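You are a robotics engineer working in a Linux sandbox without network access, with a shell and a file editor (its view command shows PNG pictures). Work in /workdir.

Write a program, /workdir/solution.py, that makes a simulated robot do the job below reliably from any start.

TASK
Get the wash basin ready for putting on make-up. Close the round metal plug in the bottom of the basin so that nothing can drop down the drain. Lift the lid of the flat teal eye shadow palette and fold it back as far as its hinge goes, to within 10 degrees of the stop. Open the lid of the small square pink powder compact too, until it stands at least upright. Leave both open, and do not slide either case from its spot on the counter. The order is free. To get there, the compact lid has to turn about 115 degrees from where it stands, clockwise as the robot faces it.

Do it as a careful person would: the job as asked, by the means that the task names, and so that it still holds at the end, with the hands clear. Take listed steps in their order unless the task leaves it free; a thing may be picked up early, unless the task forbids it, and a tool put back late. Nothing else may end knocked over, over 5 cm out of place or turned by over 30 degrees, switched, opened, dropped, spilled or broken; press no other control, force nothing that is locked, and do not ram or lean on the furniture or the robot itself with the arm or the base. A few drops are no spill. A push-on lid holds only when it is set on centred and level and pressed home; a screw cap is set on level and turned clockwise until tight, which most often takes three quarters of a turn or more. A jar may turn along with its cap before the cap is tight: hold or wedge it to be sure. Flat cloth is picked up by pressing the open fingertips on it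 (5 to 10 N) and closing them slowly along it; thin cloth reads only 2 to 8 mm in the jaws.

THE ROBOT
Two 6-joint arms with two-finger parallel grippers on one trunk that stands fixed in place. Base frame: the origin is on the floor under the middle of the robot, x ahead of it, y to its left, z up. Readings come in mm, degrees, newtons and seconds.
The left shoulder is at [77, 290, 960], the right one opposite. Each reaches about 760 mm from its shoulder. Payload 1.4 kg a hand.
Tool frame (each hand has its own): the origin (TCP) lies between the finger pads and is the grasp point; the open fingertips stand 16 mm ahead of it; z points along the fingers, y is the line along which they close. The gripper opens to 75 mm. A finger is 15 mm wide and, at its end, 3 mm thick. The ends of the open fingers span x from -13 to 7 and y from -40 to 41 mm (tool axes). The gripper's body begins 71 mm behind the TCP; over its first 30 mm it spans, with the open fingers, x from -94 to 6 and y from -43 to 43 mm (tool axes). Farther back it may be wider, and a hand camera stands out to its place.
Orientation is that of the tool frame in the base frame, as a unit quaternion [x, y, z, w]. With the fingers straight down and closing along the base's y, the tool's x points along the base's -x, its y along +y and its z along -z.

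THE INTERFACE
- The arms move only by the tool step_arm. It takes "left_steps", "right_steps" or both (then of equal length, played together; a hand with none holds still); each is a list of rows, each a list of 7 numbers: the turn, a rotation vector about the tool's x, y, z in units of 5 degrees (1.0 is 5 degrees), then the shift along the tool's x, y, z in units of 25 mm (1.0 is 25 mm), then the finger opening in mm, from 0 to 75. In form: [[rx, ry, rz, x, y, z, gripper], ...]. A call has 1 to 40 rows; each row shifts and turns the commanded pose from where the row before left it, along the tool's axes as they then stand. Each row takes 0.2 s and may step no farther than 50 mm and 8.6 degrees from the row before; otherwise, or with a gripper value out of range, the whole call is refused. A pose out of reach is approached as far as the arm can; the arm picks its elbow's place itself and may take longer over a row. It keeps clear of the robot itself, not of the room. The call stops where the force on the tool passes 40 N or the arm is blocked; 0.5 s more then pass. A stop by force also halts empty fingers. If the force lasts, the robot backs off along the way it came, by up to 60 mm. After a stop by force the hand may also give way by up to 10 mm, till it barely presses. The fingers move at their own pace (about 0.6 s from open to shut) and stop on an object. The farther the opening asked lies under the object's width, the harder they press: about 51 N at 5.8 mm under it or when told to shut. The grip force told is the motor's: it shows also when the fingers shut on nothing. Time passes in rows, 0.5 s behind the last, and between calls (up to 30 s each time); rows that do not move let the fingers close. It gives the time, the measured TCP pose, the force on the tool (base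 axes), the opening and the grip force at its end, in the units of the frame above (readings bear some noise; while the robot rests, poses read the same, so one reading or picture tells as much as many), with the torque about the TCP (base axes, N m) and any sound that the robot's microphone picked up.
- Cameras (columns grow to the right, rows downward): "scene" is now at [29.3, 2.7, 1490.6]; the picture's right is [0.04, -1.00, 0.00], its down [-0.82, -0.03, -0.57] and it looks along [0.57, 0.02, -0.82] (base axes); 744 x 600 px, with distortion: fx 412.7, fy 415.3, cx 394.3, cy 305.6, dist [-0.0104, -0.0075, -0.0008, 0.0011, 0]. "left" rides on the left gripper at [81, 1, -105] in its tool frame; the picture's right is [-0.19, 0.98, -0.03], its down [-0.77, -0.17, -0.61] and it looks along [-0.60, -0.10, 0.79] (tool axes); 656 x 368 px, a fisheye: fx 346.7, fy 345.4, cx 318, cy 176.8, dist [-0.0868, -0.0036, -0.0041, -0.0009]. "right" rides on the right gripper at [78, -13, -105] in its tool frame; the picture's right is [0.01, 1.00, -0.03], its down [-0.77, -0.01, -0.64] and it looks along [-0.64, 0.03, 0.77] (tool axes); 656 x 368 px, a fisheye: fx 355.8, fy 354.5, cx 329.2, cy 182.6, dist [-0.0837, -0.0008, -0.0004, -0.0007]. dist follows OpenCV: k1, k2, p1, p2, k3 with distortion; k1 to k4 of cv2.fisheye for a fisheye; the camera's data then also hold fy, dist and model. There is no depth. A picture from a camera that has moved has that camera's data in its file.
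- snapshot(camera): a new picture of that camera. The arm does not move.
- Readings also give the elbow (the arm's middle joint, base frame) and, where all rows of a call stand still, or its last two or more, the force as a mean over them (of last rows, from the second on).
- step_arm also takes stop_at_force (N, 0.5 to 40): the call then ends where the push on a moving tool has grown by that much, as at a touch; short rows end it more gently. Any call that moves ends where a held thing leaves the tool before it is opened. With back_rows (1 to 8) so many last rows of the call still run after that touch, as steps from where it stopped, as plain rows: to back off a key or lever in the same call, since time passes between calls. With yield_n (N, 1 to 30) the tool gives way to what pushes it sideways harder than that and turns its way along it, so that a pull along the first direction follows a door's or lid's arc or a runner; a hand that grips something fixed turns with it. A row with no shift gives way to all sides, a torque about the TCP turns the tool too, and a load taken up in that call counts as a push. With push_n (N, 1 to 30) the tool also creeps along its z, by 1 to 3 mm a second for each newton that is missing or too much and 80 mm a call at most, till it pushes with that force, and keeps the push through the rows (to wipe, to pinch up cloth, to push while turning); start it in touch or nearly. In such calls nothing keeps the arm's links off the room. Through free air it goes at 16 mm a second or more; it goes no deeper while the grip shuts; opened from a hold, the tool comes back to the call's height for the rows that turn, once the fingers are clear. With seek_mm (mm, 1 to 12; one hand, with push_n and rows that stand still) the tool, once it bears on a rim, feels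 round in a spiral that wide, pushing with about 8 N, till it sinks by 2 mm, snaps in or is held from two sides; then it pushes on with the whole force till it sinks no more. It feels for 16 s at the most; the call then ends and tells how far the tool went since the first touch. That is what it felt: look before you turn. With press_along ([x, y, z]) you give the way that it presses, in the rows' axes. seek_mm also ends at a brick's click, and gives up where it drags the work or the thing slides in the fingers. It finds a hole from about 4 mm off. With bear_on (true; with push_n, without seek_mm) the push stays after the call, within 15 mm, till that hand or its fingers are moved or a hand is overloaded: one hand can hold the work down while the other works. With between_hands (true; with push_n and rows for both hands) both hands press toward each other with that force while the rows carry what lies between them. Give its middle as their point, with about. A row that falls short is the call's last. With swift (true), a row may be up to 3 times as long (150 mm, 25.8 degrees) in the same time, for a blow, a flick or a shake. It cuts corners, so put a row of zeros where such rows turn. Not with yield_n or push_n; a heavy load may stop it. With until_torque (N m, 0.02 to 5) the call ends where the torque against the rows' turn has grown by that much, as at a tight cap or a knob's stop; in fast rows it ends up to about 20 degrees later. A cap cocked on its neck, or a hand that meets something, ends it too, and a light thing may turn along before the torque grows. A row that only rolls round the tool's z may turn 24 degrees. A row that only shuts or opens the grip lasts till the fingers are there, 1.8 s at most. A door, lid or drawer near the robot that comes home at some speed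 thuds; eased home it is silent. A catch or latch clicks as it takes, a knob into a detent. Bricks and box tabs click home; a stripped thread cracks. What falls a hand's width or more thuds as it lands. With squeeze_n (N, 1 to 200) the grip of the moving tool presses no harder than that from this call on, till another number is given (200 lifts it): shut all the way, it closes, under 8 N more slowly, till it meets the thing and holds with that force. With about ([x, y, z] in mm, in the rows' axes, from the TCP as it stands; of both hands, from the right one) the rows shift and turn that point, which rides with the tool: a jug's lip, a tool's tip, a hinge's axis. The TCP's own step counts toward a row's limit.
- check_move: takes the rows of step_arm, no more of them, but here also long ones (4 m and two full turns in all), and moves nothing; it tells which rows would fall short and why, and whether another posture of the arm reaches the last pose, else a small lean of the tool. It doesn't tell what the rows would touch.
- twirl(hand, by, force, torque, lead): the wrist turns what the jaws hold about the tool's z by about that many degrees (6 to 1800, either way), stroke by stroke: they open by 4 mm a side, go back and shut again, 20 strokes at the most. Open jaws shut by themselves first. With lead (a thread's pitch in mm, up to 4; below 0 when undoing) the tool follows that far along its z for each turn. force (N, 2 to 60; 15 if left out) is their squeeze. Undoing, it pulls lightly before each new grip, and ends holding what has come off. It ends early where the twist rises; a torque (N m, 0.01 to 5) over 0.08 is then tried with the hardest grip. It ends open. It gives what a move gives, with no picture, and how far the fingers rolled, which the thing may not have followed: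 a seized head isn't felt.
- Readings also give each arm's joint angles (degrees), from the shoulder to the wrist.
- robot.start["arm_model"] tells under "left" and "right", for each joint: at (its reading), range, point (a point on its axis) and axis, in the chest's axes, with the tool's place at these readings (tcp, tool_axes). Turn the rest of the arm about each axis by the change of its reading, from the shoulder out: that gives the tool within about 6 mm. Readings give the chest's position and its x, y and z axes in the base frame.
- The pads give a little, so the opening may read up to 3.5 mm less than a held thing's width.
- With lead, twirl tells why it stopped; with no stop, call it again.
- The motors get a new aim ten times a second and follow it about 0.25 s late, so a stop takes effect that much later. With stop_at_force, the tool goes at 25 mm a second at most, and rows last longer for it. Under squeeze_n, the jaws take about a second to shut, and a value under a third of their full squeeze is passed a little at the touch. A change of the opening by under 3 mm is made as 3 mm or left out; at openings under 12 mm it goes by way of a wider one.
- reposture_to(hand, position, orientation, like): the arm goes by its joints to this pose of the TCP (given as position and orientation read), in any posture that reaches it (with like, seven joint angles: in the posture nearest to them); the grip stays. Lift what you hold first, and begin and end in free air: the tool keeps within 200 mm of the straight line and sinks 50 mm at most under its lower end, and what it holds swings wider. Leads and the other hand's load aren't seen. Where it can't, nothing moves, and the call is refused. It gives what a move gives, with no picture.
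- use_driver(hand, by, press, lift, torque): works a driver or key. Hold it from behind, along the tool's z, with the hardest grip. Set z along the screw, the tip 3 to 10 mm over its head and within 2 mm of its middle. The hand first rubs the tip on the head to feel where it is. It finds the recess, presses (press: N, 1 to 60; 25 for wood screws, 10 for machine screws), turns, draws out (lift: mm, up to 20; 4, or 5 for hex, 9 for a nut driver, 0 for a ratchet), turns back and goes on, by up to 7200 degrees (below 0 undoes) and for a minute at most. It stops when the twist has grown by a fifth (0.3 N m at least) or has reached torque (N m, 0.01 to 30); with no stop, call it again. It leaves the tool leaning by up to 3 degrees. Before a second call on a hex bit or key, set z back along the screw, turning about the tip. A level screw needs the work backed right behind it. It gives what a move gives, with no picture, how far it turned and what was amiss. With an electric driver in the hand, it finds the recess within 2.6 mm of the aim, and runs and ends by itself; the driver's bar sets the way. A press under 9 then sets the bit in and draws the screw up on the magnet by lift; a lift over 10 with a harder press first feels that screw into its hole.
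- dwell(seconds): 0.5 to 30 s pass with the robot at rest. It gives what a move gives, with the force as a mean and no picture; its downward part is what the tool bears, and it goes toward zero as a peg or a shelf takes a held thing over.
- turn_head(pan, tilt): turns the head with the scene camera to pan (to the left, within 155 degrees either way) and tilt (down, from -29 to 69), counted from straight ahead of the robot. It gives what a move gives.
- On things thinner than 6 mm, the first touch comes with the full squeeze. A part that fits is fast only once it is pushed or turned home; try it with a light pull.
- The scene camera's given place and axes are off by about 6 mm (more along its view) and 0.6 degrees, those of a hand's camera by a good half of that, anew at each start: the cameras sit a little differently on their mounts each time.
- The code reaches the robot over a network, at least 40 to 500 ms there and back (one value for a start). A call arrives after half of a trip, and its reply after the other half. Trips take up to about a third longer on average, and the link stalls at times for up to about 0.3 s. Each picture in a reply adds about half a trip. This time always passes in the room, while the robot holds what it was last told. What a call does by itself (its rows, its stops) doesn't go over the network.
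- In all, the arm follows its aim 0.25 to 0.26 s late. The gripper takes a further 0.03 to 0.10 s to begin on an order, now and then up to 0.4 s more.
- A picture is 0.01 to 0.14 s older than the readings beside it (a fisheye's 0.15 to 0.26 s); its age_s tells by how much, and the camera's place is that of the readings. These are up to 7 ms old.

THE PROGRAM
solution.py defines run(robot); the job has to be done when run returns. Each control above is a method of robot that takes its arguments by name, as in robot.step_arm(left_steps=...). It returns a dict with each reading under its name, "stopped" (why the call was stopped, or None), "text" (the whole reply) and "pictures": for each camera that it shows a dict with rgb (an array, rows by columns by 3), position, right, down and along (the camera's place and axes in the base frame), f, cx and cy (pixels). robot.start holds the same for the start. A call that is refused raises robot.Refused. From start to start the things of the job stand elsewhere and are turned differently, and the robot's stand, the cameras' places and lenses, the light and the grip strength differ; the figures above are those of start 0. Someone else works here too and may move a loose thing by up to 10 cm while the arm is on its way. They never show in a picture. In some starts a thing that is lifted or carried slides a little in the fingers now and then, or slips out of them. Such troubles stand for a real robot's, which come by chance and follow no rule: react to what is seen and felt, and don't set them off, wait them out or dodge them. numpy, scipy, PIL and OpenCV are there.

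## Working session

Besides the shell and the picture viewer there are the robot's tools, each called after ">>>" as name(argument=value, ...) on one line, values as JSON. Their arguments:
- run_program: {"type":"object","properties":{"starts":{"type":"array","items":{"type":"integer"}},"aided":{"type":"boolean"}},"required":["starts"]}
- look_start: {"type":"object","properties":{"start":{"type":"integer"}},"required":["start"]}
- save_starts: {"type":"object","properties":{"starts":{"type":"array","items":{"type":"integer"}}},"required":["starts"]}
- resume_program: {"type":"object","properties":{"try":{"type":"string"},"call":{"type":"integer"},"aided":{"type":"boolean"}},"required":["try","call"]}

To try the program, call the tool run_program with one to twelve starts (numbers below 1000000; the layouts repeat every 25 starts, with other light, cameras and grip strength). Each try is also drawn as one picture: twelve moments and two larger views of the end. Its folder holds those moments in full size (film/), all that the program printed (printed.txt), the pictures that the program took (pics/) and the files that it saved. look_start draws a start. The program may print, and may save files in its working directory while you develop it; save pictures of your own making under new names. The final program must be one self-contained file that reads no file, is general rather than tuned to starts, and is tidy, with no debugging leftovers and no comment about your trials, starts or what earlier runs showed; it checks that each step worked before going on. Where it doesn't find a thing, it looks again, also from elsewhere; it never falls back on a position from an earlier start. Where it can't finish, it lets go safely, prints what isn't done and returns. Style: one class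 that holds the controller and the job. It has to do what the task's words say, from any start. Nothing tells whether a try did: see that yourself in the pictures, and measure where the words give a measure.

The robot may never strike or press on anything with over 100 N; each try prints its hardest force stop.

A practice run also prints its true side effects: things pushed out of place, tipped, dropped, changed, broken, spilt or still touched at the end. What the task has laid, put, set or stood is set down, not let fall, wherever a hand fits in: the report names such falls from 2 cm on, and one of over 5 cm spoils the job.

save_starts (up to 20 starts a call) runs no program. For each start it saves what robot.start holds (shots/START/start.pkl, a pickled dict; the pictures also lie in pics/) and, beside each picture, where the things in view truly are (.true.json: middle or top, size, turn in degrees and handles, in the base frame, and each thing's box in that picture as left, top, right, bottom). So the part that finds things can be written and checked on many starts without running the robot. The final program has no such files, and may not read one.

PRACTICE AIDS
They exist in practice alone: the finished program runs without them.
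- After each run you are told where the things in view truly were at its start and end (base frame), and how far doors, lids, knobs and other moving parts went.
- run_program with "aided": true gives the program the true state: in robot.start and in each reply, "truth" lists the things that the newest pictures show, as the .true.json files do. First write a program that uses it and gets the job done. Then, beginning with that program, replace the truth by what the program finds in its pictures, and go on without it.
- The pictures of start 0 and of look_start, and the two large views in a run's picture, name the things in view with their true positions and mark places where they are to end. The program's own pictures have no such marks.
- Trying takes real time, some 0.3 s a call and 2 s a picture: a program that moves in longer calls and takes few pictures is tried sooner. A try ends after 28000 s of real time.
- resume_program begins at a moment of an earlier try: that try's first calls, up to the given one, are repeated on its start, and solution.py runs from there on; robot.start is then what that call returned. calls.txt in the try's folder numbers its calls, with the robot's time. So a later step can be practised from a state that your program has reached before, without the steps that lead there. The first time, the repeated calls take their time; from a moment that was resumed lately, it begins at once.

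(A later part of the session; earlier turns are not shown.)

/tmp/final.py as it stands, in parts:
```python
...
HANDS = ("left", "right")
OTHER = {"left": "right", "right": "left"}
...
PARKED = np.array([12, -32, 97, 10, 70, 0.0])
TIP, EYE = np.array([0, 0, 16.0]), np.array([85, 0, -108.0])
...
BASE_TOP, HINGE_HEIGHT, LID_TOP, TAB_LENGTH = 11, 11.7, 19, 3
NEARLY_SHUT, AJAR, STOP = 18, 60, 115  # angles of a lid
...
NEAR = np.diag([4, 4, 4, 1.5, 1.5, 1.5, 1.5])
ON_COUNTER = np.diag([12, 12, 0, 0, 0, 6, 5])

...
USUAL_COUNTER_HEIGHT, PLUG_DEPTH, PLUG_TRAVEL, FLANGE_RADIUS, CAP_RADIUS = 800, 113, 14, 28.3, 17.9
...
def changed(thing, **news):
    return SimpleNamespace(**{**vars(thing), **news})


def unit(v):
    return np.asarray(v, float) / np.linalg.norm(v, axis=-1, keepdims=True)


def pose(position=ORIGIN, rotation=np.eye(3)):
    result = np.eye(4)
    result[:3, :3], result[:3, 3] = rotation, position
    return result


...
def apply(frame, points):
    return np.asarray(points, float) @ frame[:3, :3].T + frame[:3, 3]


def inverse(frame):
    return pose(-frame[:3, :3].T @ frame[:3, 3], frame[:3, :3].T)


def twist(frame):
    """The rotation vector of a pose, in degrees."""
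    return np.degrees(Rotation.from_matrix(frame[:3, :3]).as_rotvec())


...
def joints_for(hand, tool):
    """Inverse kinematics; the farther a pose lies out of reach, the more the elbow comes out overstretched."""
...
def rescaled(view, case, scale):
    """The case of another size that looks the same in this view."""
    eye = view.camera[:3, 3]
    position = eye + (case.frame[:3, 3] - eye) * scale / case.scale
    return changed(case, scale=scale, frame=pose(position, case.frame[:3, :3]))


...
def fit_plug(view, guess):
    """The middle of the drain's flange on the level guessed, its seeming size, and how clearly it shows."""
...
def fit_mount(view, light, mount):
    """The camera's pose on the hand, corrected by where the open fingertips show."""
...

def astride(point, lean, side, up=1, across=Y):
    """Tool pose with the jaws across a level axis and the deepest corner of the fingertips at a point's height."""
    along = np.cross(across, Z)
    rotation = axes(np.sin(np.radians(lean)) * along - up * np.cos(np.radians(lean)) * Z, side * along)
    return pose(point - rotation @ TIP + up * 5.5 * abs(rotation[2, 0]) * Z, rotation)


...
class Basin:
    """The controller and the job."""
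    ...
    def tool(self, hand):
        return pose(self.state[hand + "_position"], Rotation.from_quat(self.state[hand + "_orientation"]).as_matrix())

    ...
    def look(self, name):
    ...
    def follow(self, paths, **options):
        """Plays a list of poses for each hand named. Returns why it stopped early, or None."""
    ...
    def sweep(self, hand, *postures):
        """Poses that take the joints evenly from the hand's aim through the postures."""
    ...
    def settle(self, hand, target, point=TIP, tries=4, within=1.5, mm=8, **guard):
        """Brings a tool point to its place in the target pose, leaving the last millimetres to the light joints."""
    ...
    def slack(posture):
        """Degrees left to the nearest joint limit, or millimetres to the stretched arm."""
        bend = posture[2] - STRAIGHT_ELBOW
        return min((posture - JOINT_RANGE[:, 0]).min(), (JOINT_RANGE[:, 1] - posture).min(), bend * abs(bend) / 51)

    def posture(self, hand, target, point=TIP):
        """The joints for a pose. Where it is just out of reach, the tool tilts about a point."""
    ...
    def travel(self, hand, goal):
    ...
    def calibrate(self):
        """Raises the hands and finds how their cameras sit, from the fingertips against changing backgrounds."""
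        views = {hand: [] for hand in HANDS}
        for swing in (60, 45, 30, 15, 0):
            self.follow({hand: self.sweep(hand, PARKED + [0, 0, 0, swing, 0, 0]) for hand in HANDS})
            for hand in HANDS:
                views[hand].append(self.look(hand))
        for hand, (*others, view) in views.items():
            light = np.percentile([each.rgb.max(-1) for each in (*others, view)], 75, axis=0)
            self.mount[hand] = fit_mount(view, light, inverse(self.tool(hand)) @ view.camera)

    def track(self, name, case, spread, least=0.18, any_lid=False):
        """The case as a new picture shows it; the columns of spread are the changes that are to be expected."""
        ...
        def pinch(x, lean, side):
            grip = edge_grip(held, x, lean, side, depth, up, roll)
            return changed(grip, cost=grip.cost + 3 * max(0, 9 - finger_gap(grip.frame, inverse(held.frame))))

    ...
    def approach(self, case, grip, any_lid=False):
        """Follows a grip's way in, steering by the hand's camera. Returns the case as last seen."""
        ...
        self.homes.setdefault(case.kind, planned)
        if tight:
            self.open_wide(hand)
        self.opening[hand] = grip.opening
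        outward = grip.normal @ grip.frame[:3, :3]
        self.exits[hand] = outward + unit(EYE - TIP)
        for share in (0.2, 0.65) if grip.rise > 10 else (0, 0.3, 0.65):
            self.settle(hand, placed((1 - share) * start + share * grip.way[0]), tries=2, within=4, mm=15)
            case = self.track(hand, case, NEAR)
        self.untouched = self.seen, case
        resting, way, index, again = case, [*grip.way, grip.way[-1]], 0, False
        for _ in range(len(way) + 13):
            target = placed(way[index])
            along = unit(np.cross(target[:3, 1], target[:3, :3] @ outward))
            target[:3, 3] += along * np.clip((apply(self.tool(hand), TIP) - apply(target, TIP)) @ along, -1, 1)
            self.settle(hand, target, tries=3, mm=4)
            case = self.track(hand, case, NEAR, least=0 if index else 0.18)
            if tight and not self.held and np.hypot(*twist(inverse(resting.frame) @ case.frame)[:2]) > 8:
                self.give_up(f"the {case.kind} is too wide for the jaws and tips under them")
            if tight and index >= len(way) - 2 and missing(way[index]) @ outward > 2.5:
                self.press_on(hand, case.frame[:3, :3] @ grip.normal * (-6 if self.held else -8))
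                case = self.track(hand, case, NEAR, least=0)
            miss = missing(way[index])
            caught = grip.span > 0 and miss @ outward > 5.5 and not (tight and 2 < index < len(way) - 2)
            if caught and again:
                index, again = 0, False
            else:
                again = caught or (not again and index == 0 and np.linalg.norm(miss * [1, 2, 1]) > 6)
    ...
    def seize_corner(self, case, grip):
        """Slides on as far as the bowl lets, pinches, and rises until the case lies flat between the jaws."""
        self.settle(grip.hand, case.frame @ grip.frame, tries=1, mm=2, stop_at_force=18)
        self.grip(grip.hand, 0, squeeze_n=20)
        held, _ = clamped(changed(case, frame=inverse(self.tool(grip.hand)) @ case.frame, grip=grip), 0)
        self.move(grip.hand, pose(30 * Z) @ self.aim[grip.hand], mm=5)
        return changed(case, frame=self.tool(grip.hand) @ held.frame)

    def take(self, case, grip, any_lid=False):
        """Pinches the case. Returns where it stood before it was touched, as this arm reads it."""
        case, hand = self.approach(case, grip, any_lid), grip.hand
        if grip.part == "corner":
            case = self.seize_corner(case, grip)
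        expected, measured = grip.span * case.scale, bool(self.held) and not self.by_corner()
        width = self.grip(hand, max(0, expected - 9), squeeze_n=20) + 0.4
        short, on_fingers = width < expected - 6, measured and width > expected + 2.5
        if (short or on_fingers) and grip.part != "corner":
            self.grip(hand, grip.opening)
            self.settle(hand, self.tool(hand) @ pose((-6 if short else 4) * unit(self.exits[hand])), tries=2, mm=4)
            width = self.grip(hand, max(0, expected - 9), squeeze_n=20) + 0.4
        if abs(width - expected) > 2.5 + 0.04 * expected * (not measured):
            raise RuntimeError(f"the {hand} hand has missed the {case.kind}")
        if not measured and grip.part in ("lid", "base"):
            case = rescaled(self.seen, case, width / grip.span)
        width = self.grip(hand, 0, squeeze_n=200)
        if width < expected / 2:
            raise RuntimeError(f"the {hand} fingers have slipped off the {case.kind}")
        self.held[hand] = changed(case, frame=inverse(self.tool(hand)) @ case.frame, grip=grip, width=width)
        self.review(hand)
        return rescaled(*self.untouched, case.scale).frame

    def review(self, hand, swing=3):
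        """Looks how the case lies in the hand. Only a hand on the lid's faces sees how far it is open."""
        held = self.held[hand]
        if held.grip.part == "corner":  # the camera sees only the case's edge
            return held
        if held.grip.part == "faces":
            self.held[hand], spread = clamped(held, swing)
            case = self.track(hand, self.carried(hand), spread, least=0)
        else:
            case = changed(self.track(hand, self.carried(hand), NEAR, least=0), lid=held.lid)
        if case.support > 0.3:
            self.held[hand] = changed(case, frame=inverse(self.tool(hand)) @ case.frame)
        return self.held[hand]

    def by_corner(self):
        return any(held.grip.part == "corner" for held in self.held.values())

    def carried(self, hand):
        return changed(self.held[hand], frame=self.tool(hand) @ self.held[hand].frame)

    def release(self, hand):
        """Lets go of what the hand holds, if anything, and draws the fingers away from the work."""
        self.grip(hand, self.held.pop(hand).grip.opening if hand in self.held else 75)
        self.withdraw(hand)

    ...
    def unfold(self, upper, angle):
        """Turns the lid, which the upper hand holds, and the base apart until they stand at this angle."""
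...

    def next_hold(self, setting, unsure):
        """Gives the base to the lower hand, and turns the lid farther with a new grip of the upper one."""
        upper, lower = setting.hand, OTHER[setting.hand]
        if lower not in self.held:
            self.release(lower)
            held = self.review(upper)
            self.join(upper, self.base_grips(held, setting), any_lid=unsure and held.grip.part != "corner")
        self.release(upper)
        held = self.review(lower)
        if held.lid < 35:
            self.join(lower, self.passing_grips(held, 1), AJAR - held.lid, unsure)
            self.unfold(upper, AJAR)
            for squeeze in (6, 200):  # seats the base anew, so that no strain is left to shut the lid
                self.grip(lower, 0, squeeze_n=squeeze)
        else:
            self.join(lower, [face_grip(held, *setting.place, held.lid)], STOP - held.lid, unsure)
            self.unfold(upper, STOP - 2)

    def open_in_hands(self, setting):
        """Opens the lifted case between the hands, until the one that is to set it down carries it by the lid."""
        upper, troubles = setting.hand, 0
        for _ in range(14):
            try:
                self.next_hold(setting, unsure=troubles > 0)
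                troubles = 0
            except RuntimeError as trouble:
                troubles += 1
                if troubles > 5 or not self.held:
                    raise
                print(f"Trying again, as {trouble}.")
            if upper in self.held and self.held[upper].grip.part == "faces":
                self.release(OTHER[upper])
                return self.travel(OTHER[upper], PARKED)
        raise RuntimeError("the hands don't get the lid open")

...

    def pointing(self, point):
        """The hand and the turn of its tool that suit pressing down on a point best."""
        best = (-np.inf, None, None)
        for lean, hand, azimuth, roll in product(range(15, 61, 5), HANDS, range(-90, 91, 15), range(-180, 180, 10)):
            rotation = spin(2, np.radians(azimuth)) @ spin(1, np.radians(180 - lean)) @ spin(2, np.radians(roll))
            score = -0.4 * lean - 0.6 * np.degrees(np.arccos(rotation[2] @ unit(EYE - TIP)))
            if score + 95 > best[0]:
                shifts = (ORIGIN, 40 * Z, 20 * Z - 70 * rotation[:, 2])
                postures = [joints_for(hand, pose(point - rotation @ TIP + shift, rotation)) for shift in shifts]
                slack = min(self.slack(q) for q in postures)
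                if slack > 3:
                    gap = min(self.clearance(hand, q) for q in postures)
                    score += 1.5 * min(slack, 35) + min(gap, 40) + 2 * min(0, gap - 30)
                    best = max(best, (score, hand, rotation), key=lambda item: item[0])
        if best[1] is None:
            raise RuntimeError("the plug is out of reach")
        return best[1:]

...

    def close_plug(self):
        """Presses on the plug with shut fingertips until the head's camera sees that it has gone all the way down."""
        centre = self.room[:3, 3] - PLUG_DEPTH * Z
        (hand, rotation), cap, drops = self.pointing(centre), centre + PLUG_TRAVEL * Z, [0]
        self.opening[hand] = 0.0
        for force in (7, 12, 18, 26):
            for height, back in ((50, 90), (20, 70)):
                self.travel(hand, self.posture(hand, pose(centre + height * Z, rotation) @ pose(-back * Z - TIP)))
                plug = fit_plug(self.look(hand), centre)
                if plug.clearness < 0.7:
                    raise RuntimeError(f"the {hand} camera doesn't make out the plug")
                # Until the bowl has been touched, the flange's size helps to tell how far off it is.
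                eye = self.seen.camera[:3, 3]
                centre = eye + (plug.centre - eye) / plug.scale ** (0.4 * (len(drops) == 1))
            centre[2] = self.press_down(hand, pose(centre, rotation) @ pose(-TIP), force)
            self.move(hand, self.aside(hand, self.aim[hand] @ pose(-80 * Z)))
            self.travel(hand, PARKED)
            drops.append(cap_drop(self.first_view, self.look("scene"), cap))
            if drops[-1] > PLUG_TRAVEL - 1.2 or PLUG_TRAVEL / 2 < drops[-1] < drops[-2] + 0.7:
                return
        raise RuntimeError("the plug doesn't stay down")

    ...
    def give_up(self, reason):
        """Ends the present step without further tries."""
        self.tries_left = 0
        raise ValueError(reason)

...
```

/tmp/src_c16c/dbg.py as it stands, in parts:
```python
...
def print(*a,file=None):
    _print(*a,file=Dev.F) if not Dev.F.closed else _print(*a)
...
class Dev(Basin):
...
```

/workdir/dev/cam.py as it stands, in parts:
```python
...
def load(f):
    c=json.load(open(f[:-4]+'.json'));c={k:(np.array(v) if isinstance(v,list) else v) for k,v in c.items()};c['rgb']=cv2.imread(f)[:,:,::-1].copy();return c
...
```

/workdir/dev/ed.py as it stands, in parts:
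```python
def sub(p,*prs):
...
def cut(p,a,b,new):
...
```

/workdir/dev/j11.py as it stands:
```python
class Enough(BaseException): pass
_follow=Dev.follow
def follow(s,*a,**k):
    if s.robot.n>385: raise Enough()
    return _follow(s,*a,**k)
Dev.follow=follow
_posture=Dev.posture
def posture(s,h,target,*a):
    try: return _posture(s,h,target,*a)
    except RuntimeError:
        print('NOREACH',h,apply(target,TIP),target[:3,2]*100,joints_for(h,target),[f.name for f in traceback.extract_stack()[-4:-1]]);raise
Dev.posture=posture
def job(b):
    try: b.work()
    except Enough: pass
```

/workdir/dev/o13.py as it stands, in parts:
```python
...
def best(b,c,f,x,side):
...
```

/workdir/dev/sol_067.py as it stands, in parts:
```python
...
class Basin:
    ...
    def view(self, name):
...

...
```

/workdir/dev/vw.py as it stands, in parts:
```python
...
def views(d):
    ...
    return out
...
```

```bash
cd /workdir; rm -rf /tmp/src_c17a; cp -r src /tmp/src_c17a; python - <<'E'
exec(open('dev/ed.py').read())
sub('src/a_head.py','''ON_COUNTER = ''','''AT_REST = np.diag([4, 4, 4, 0.5, 0.5, 0.7, 1.5])
ON_COUNTER = ''')
sub('src/d_job.py','''            self.follow({hand: self.sweep(hand, PARKED + [0, 0, 0, swing, 0, 0]) for hand in HANDS})
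''','''            roll = (0.5, -0.5, 0)[self.tries_left] * swing
            self.follow({hand: self.sweep(hand, PARKED + [0, 0, 0, swing, 0, roll]) for hand in HANDS})
''','''            self.mount[hand] = fit_mount(view, light, inverse(self.tool(hand)) @ view.camera)
''','''            given = inverse(self.tool(hand)) @ view.camera
            found = fit_mount(view, light, given)
            if np.linalg.norm(twist(inverse(given) @ found)) > 0.7:
                raise RuntimeError(f"the {hand} camera doesn't make out its fingertips")
            self.mount[hand] = found
''')
sub('src/e_case.py','''            case = self.track(hand, case, NEAR)
        self.untouched''','''            case = self.track(hand, case, AT_REST)
        self.untouched''','''            case = self.track(hand, case, NEAR, least=0 if index else 0.18)
            if tight and not self.held and np.hypot(*twist(inverse(resting.frame) @ case.frame)[:2]) > 8:
                self.give_up(f"the {case.kind} is too wide for the jaws and tips under them")
''','''            case = self.track(hand, case, NEAR if tight and self.held else AT_REST, least=0 if index else 0.18)
            if tight and not self.held and np.hypot(*twist(inverse(resting.frame) @ case.frame)[:2]) > 8:
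                raise RuntimeError(f"the {case.kind} tips under the fingers")
''')
cut('src/e_case.py','''    def take(self, case, grip, any_lid=False):''','''    def review(self''','''    def pinch(self, grip, width, out=0):
        """Shuts the jaws gently on about this width, after drawing them out by so much. Returns the width felt."""
        if out:
            self.grip(grip.hand, grip.opening)
            self.settle(grip.hand, self.tool(grip.hand) @ pose(out * unit(self.exits[grip.hand])), tries=2, mm=4)
        return self.grip(grip.hand, max(0, width - 9), squeeze_n=20) + 0.4

    def gauge(self, case, grip):
        """Feels for the depth at which the jaws have the case's full width. Returns the case in its true size."""
        expected, measured = grip.span * case.scale, bool(self.held) and not self.by_corner()
        width, on_edges = self.pinch(grip, expected), grip.part in ("lid", "base")
        if width < expected - 6 and grip.part != "corner":
            width = self.pinch(grip, expected, -6)
        elif measured and width > expected + 2.5:  # on the other hand's fingers
            width = self.pinch(grip, expected, 4)
        elif measured and on_edges and width < expected - 1.5:  # either on the rim, or the case is smaller and nearer
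            out = np.linalg.norm(EYE - TIP) * (1 - width / expected)
            if abs(self.pinch(grip, expected, out) - width) < 1:
                expected, measured = width, False
            else:
                width = self.pinch(grip, expected, -out - 3)
        if abs(width - expected) > 2.5 + 0.04 * expected * (not measured):
            raise RuntimeError(f"the {grip.hand} hand has missed the {case.kind}")
        return rescaled(self.seen, case, width / grip.span) if on_edges and not measured else case

    def seize(self, case, grip):
        case, hand = self.gauge(case, grip), grip.hand
        width = self.grip(hand, 0, squeeze_n=200)
        if width < grip.span * case.scale / 2:
            raise RuntimeError(f"the {hand} fingers have slipped off the {case.kind}")
        self.held[hand] = changed(case, frame=inverse(self.tool(hand)) @ case.frame, grip=grip, width=width)
        return self.review(hand)

    def take(self, case, grip, any_lid=False):
        """Pinches the case. Returns where it stood before it was touched, as this arm reads it."""
        case = self.approach(case, grip, any_lid)
        held = self.seize(self.seize_corner(case, grip) if grip.part == "corner" else case, grip)
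        return rescaled(*self.untouched, held.scale).frame

''')
sub('src/e_case.py','''    def next_hold(self, setting, unsure):
        """Gives the base to the lower hand, and turns the lid farther with a new grip of the upper one."""
        upper, lower = setting.hand, OTHER[setting.hand]
''','''    def free_lid(self, lower, out):
        """Takes the base anew, square and so much less deep, since fingers that reach up to the lid keep it shut."""
        case, grip = self.carried(lower), self.held.pop(lower).grip
        self.grip(lower, grip.opening)
        case = self.track(lower, case, AT_REST, least=0)
        self.settle(lower, case.frame @ pose(out * grip.normal) @ grip.frame, tries=3, mm=4)
        self.seize(self.track(lower, case, AT_REST, least=0), grip)

    def next_hold(self, setting, troubles):
        """Gives the base to the lower hand, and turns the lid farther with a new grip of the upper one."""
        upper, lower, unsure = setting.hand, OTHER[setting.hand], troubles > 0
''','''held.grip.part != "corner")
        self.release(upper)
''','''held.grip.part != "corner")
            if deepest_finger(self.held[lower]) > BASE_TOP + 2:
                self.free_lid(lower, 0)
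        self.release(upper)
''','''            self.unfold(upper, AJAR)
''','''            if troubles > 1 and not self.held[upper].lid:
                self.free_lid(lower, 1.5)
            self.unfold(upper, AJAR)
''','self.next_hold(setting, unsure=troubles > 0)','self.next_hold(setting, troubles)','''        for _ in range(14):
            try:
                self.next_hold''','''        for _ in range(18):
            try:
                self.next_hold''','troubles > 5 or','troubles > 7 or')
sub('src/b_ways.py','''def astride(''','''def deepest_finger(held):
    """How far up the unscaled case the fingers reach that hold its base."""
    tips = TIP + np.array(list(product((-5, 6), (-held.width / 2, held.width / 2), [0])))
    return apply(inverse(held.frame), tips)[:, 2].max() / held.scale


def astride(''')
sub('src/f_plug.py','''    def pointing(self, point):
        """The hand and the turn of its tool that suit pressing down on a point best."""''','''    def pointing(self, points):
        """The hand and the turn of its tool that suit pressing down best; each arm reads the point differently."""''','pose(point - rotation @ TIP + shift, rotation)) for shift in shifts]','pose(points[hand] - rotation @ TIP + shift, rotation)) for shift in shifts]')
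cut('src/f_plug.py','''    def close_plug(self):''','''            centre[2] = self.press_down''','''    def sight_plug(self, hand, rotation, centre, doubt):
        """Brings the shut fingers over the plug and returns its middle. In doubt, its size tells how far off it is."""
        self.travel(OTHER[hand], PARKED)
        self.opening[hand] = 0.0
        for height, back in ((50, 90), (20, 70)):
            self.travel(hand, self.posture(hand, pose(centre + height * Z, rotation) @ pose(-back * Z - TIP)))
            plug = fit_plug(self.look(hand), centre)
            if plug.clearness < 0.7:
                raise RuntimeError(f"the {hand} camera doesn't make out the plug")
            eye = self.seen.camera[:3, 3]
            centre = eye + (plug.centre - eye) / plug.scale ** doubt
        return centre

    def close_plug(self):
        """Presses on the plug with shut fingertips until the head's camera sees that it has gone all the way down."""
        centre = self.room[:3, 3] - PLUG_DEPTH * Z
        centres, cap, drops = dict.fromkeys(HANDS, centre), centre + PLUG_TRAVEL * Z, [0]
        for _ in range(4):
            hand, rotation = self.pointing(centres)
            centres[hand] = centre = self.sight_plug(hand, rotation, centres[hand], doubt=0.4)
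            if self.slack(joints_for(hand, pose(centre, rotation) @ pose(-TIP))) > 3:
                break
        for force in (7, 12, 18, 26):
            if len(drops) > 1:
                centre = self.sight_plug(hand, rotation, centre, doubt=0)
''')
E
cat dev/ed.py; python src/final.py /tmp/final.py; python dev/lint.py /tmp/final.py; awk 'length>120' /tmp/final.py; sed -n '/def close_plug/,/doesn.t stay down/p' src/f_plug.py; grep -n "def review" -B3 src/e_case.py
```

```text
def sub(p,*prs):
    p='/workdir/'+p;s=open(p).read()
    for a,b in zip(prs[::2],prs[1::2]):
        assert a in s,(p,a);s=s.replace(a,b)
    open(p,'w').write(s)
def cut(p,a,b,new):
    p='/workdir/'+p;s=open(p).read();i=s.index(a);j=s.index(b,i+1) if b else len(s);open(p,'w').write(s[:i]+new+s[j:])
undefined: set() unused: set()
    def close_plug(self):
        """Presses on the plug with shut fingertips until the head's camera sees that it has gone all the way down."""
        centre = self.room[:3, 3] - PLUG_DEPTH * Z
        centres, cap, drops = dict.fromkeys(HANDS, centre), centre + PLUG_TRAVEL * Z, [0]
        for _ in range(4):
            hand, rotation = self.pointing(centres)
            centres[hand] = centre = self.sight_plug(hand, rotation, centres[hand], doubt=0.4)
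            if self.slack(joints_for(hand, pose(centre, rotation) @ pose(-TIP))) > 3:
                break
        for force in (7, 12, 18, 26):
            if len(drops) > 1:
                centre = self.sight_plug(hand, rotation, centre, doubt=0)
            centre[2] = self.press_down(hand, pose(centre, rotation) @ pose(-TIP), force)
            self.move(hand, self.aside(hand, self.aim[hand] @ pose(-80 * Z)))
            self.travel(hand, PARKED)
            drops.append(cap_drop(self.first_view, self.look("scene"), cap))
            if drops[-1] > PLUG_TRAVEL - 1.2 or PLUG_TRAVEL / 2 < drops[-1] < drops[-2] + 0.7:
                return
        raise RuntimeError("the plug doesn't stay down")
179-        held = self.seize(self.seize_corner(case, grip) if grip.part == "corner" else case, grip)
180-        return rescaled(*self.untouched, held.scale).frame
181-
182:    def review(self, hand, swing=3):
```

```bash
cd /workdir; cat > dev/m7.py <<'E'
exec(open('/workdir/dev/vw.py').read())
done=set();out=[]
for p in sorted(glob.glob('/workdir/runs/*/views.pkl'),reverse=True):
    n=p.split('start')[-1].split('/')[0]
    if n in done: continue
    V=[SimpleNamespace(**v) for v in pickle.load(open(p,'rb'))[:10]]
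    if len(V)<10 or [v.name for v in V]!=list(HANDS)*5: continue
    done.add(n)
    for h in HANDS:
        W=[v for v in V if v.name==h];view=W[-1]
        light=np.float32(np.percentile([w.rgb.max(-1) for w in W],75,axis=0));mount=inverse(view.tools[h])@view.camera
        m=fit_mount(view,light,mount);out.append((round(np.linalg.norm(twist(m@inverse(mount))),2),round(np.linalg.norm((m-mount)[:3,3]),1),n+h[0]))
print(len(out),[(float(a),float(b),c) for a,b,c in sorted(out)[::-1][:8]])
E
python dev/m7.py; df -h /workdir | tail -1; du -sh runs; cat >> src/dbg.py <<'E'
def _pinch(s,grip,width,out=0):
    r=Basin.pinch(s,grip,width,out)
    if out or abs(r-width)>1.2: print('PINCH',grip.hand[0],grip.part,'exp %.1f got %.1f out %.1f'%(width,r,out))
    return r
def _free(s,h,out):
    print('FREE',h,out,'%.1f'%deepest_finger(s.held[h]));Basin.free_lid(s,h,out);print(' now %.1f'%deepest_finger(s.held[h]))
def _sight(s,h,r,c,doubt):
    o=Basin.sight_plug(s,h,r,c,doubt);print('SIGHT',h,o,o-c,'slack %.0f'%s.slack(joints_for(h,pose(o,r)@pose(-TIP))));return o
Dev.pinch=_pinch;Dev.free_lid=_free;Dev.sight_plug=_sight
E
sed -i 's/s.robot.n>385/s.robot.n>750/' dev/j11.py; src/mk j11
```

```text
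38 [(0.35, 4.6, '18l'), (0.35, 3.1, '118r'), (0.33, 8.4, '17r'), (0.32, 6.5, '130r'), (0.29, 2.7, '130l'), (0.26, 4.4, '223r'), (0.22, 6.9, '22r'), (0.22, 6.3, '17l')]
/dev/vda        252G  6.2G   75G   8% /
4.6G	runs
undefined: set() unused: {'time'}
```

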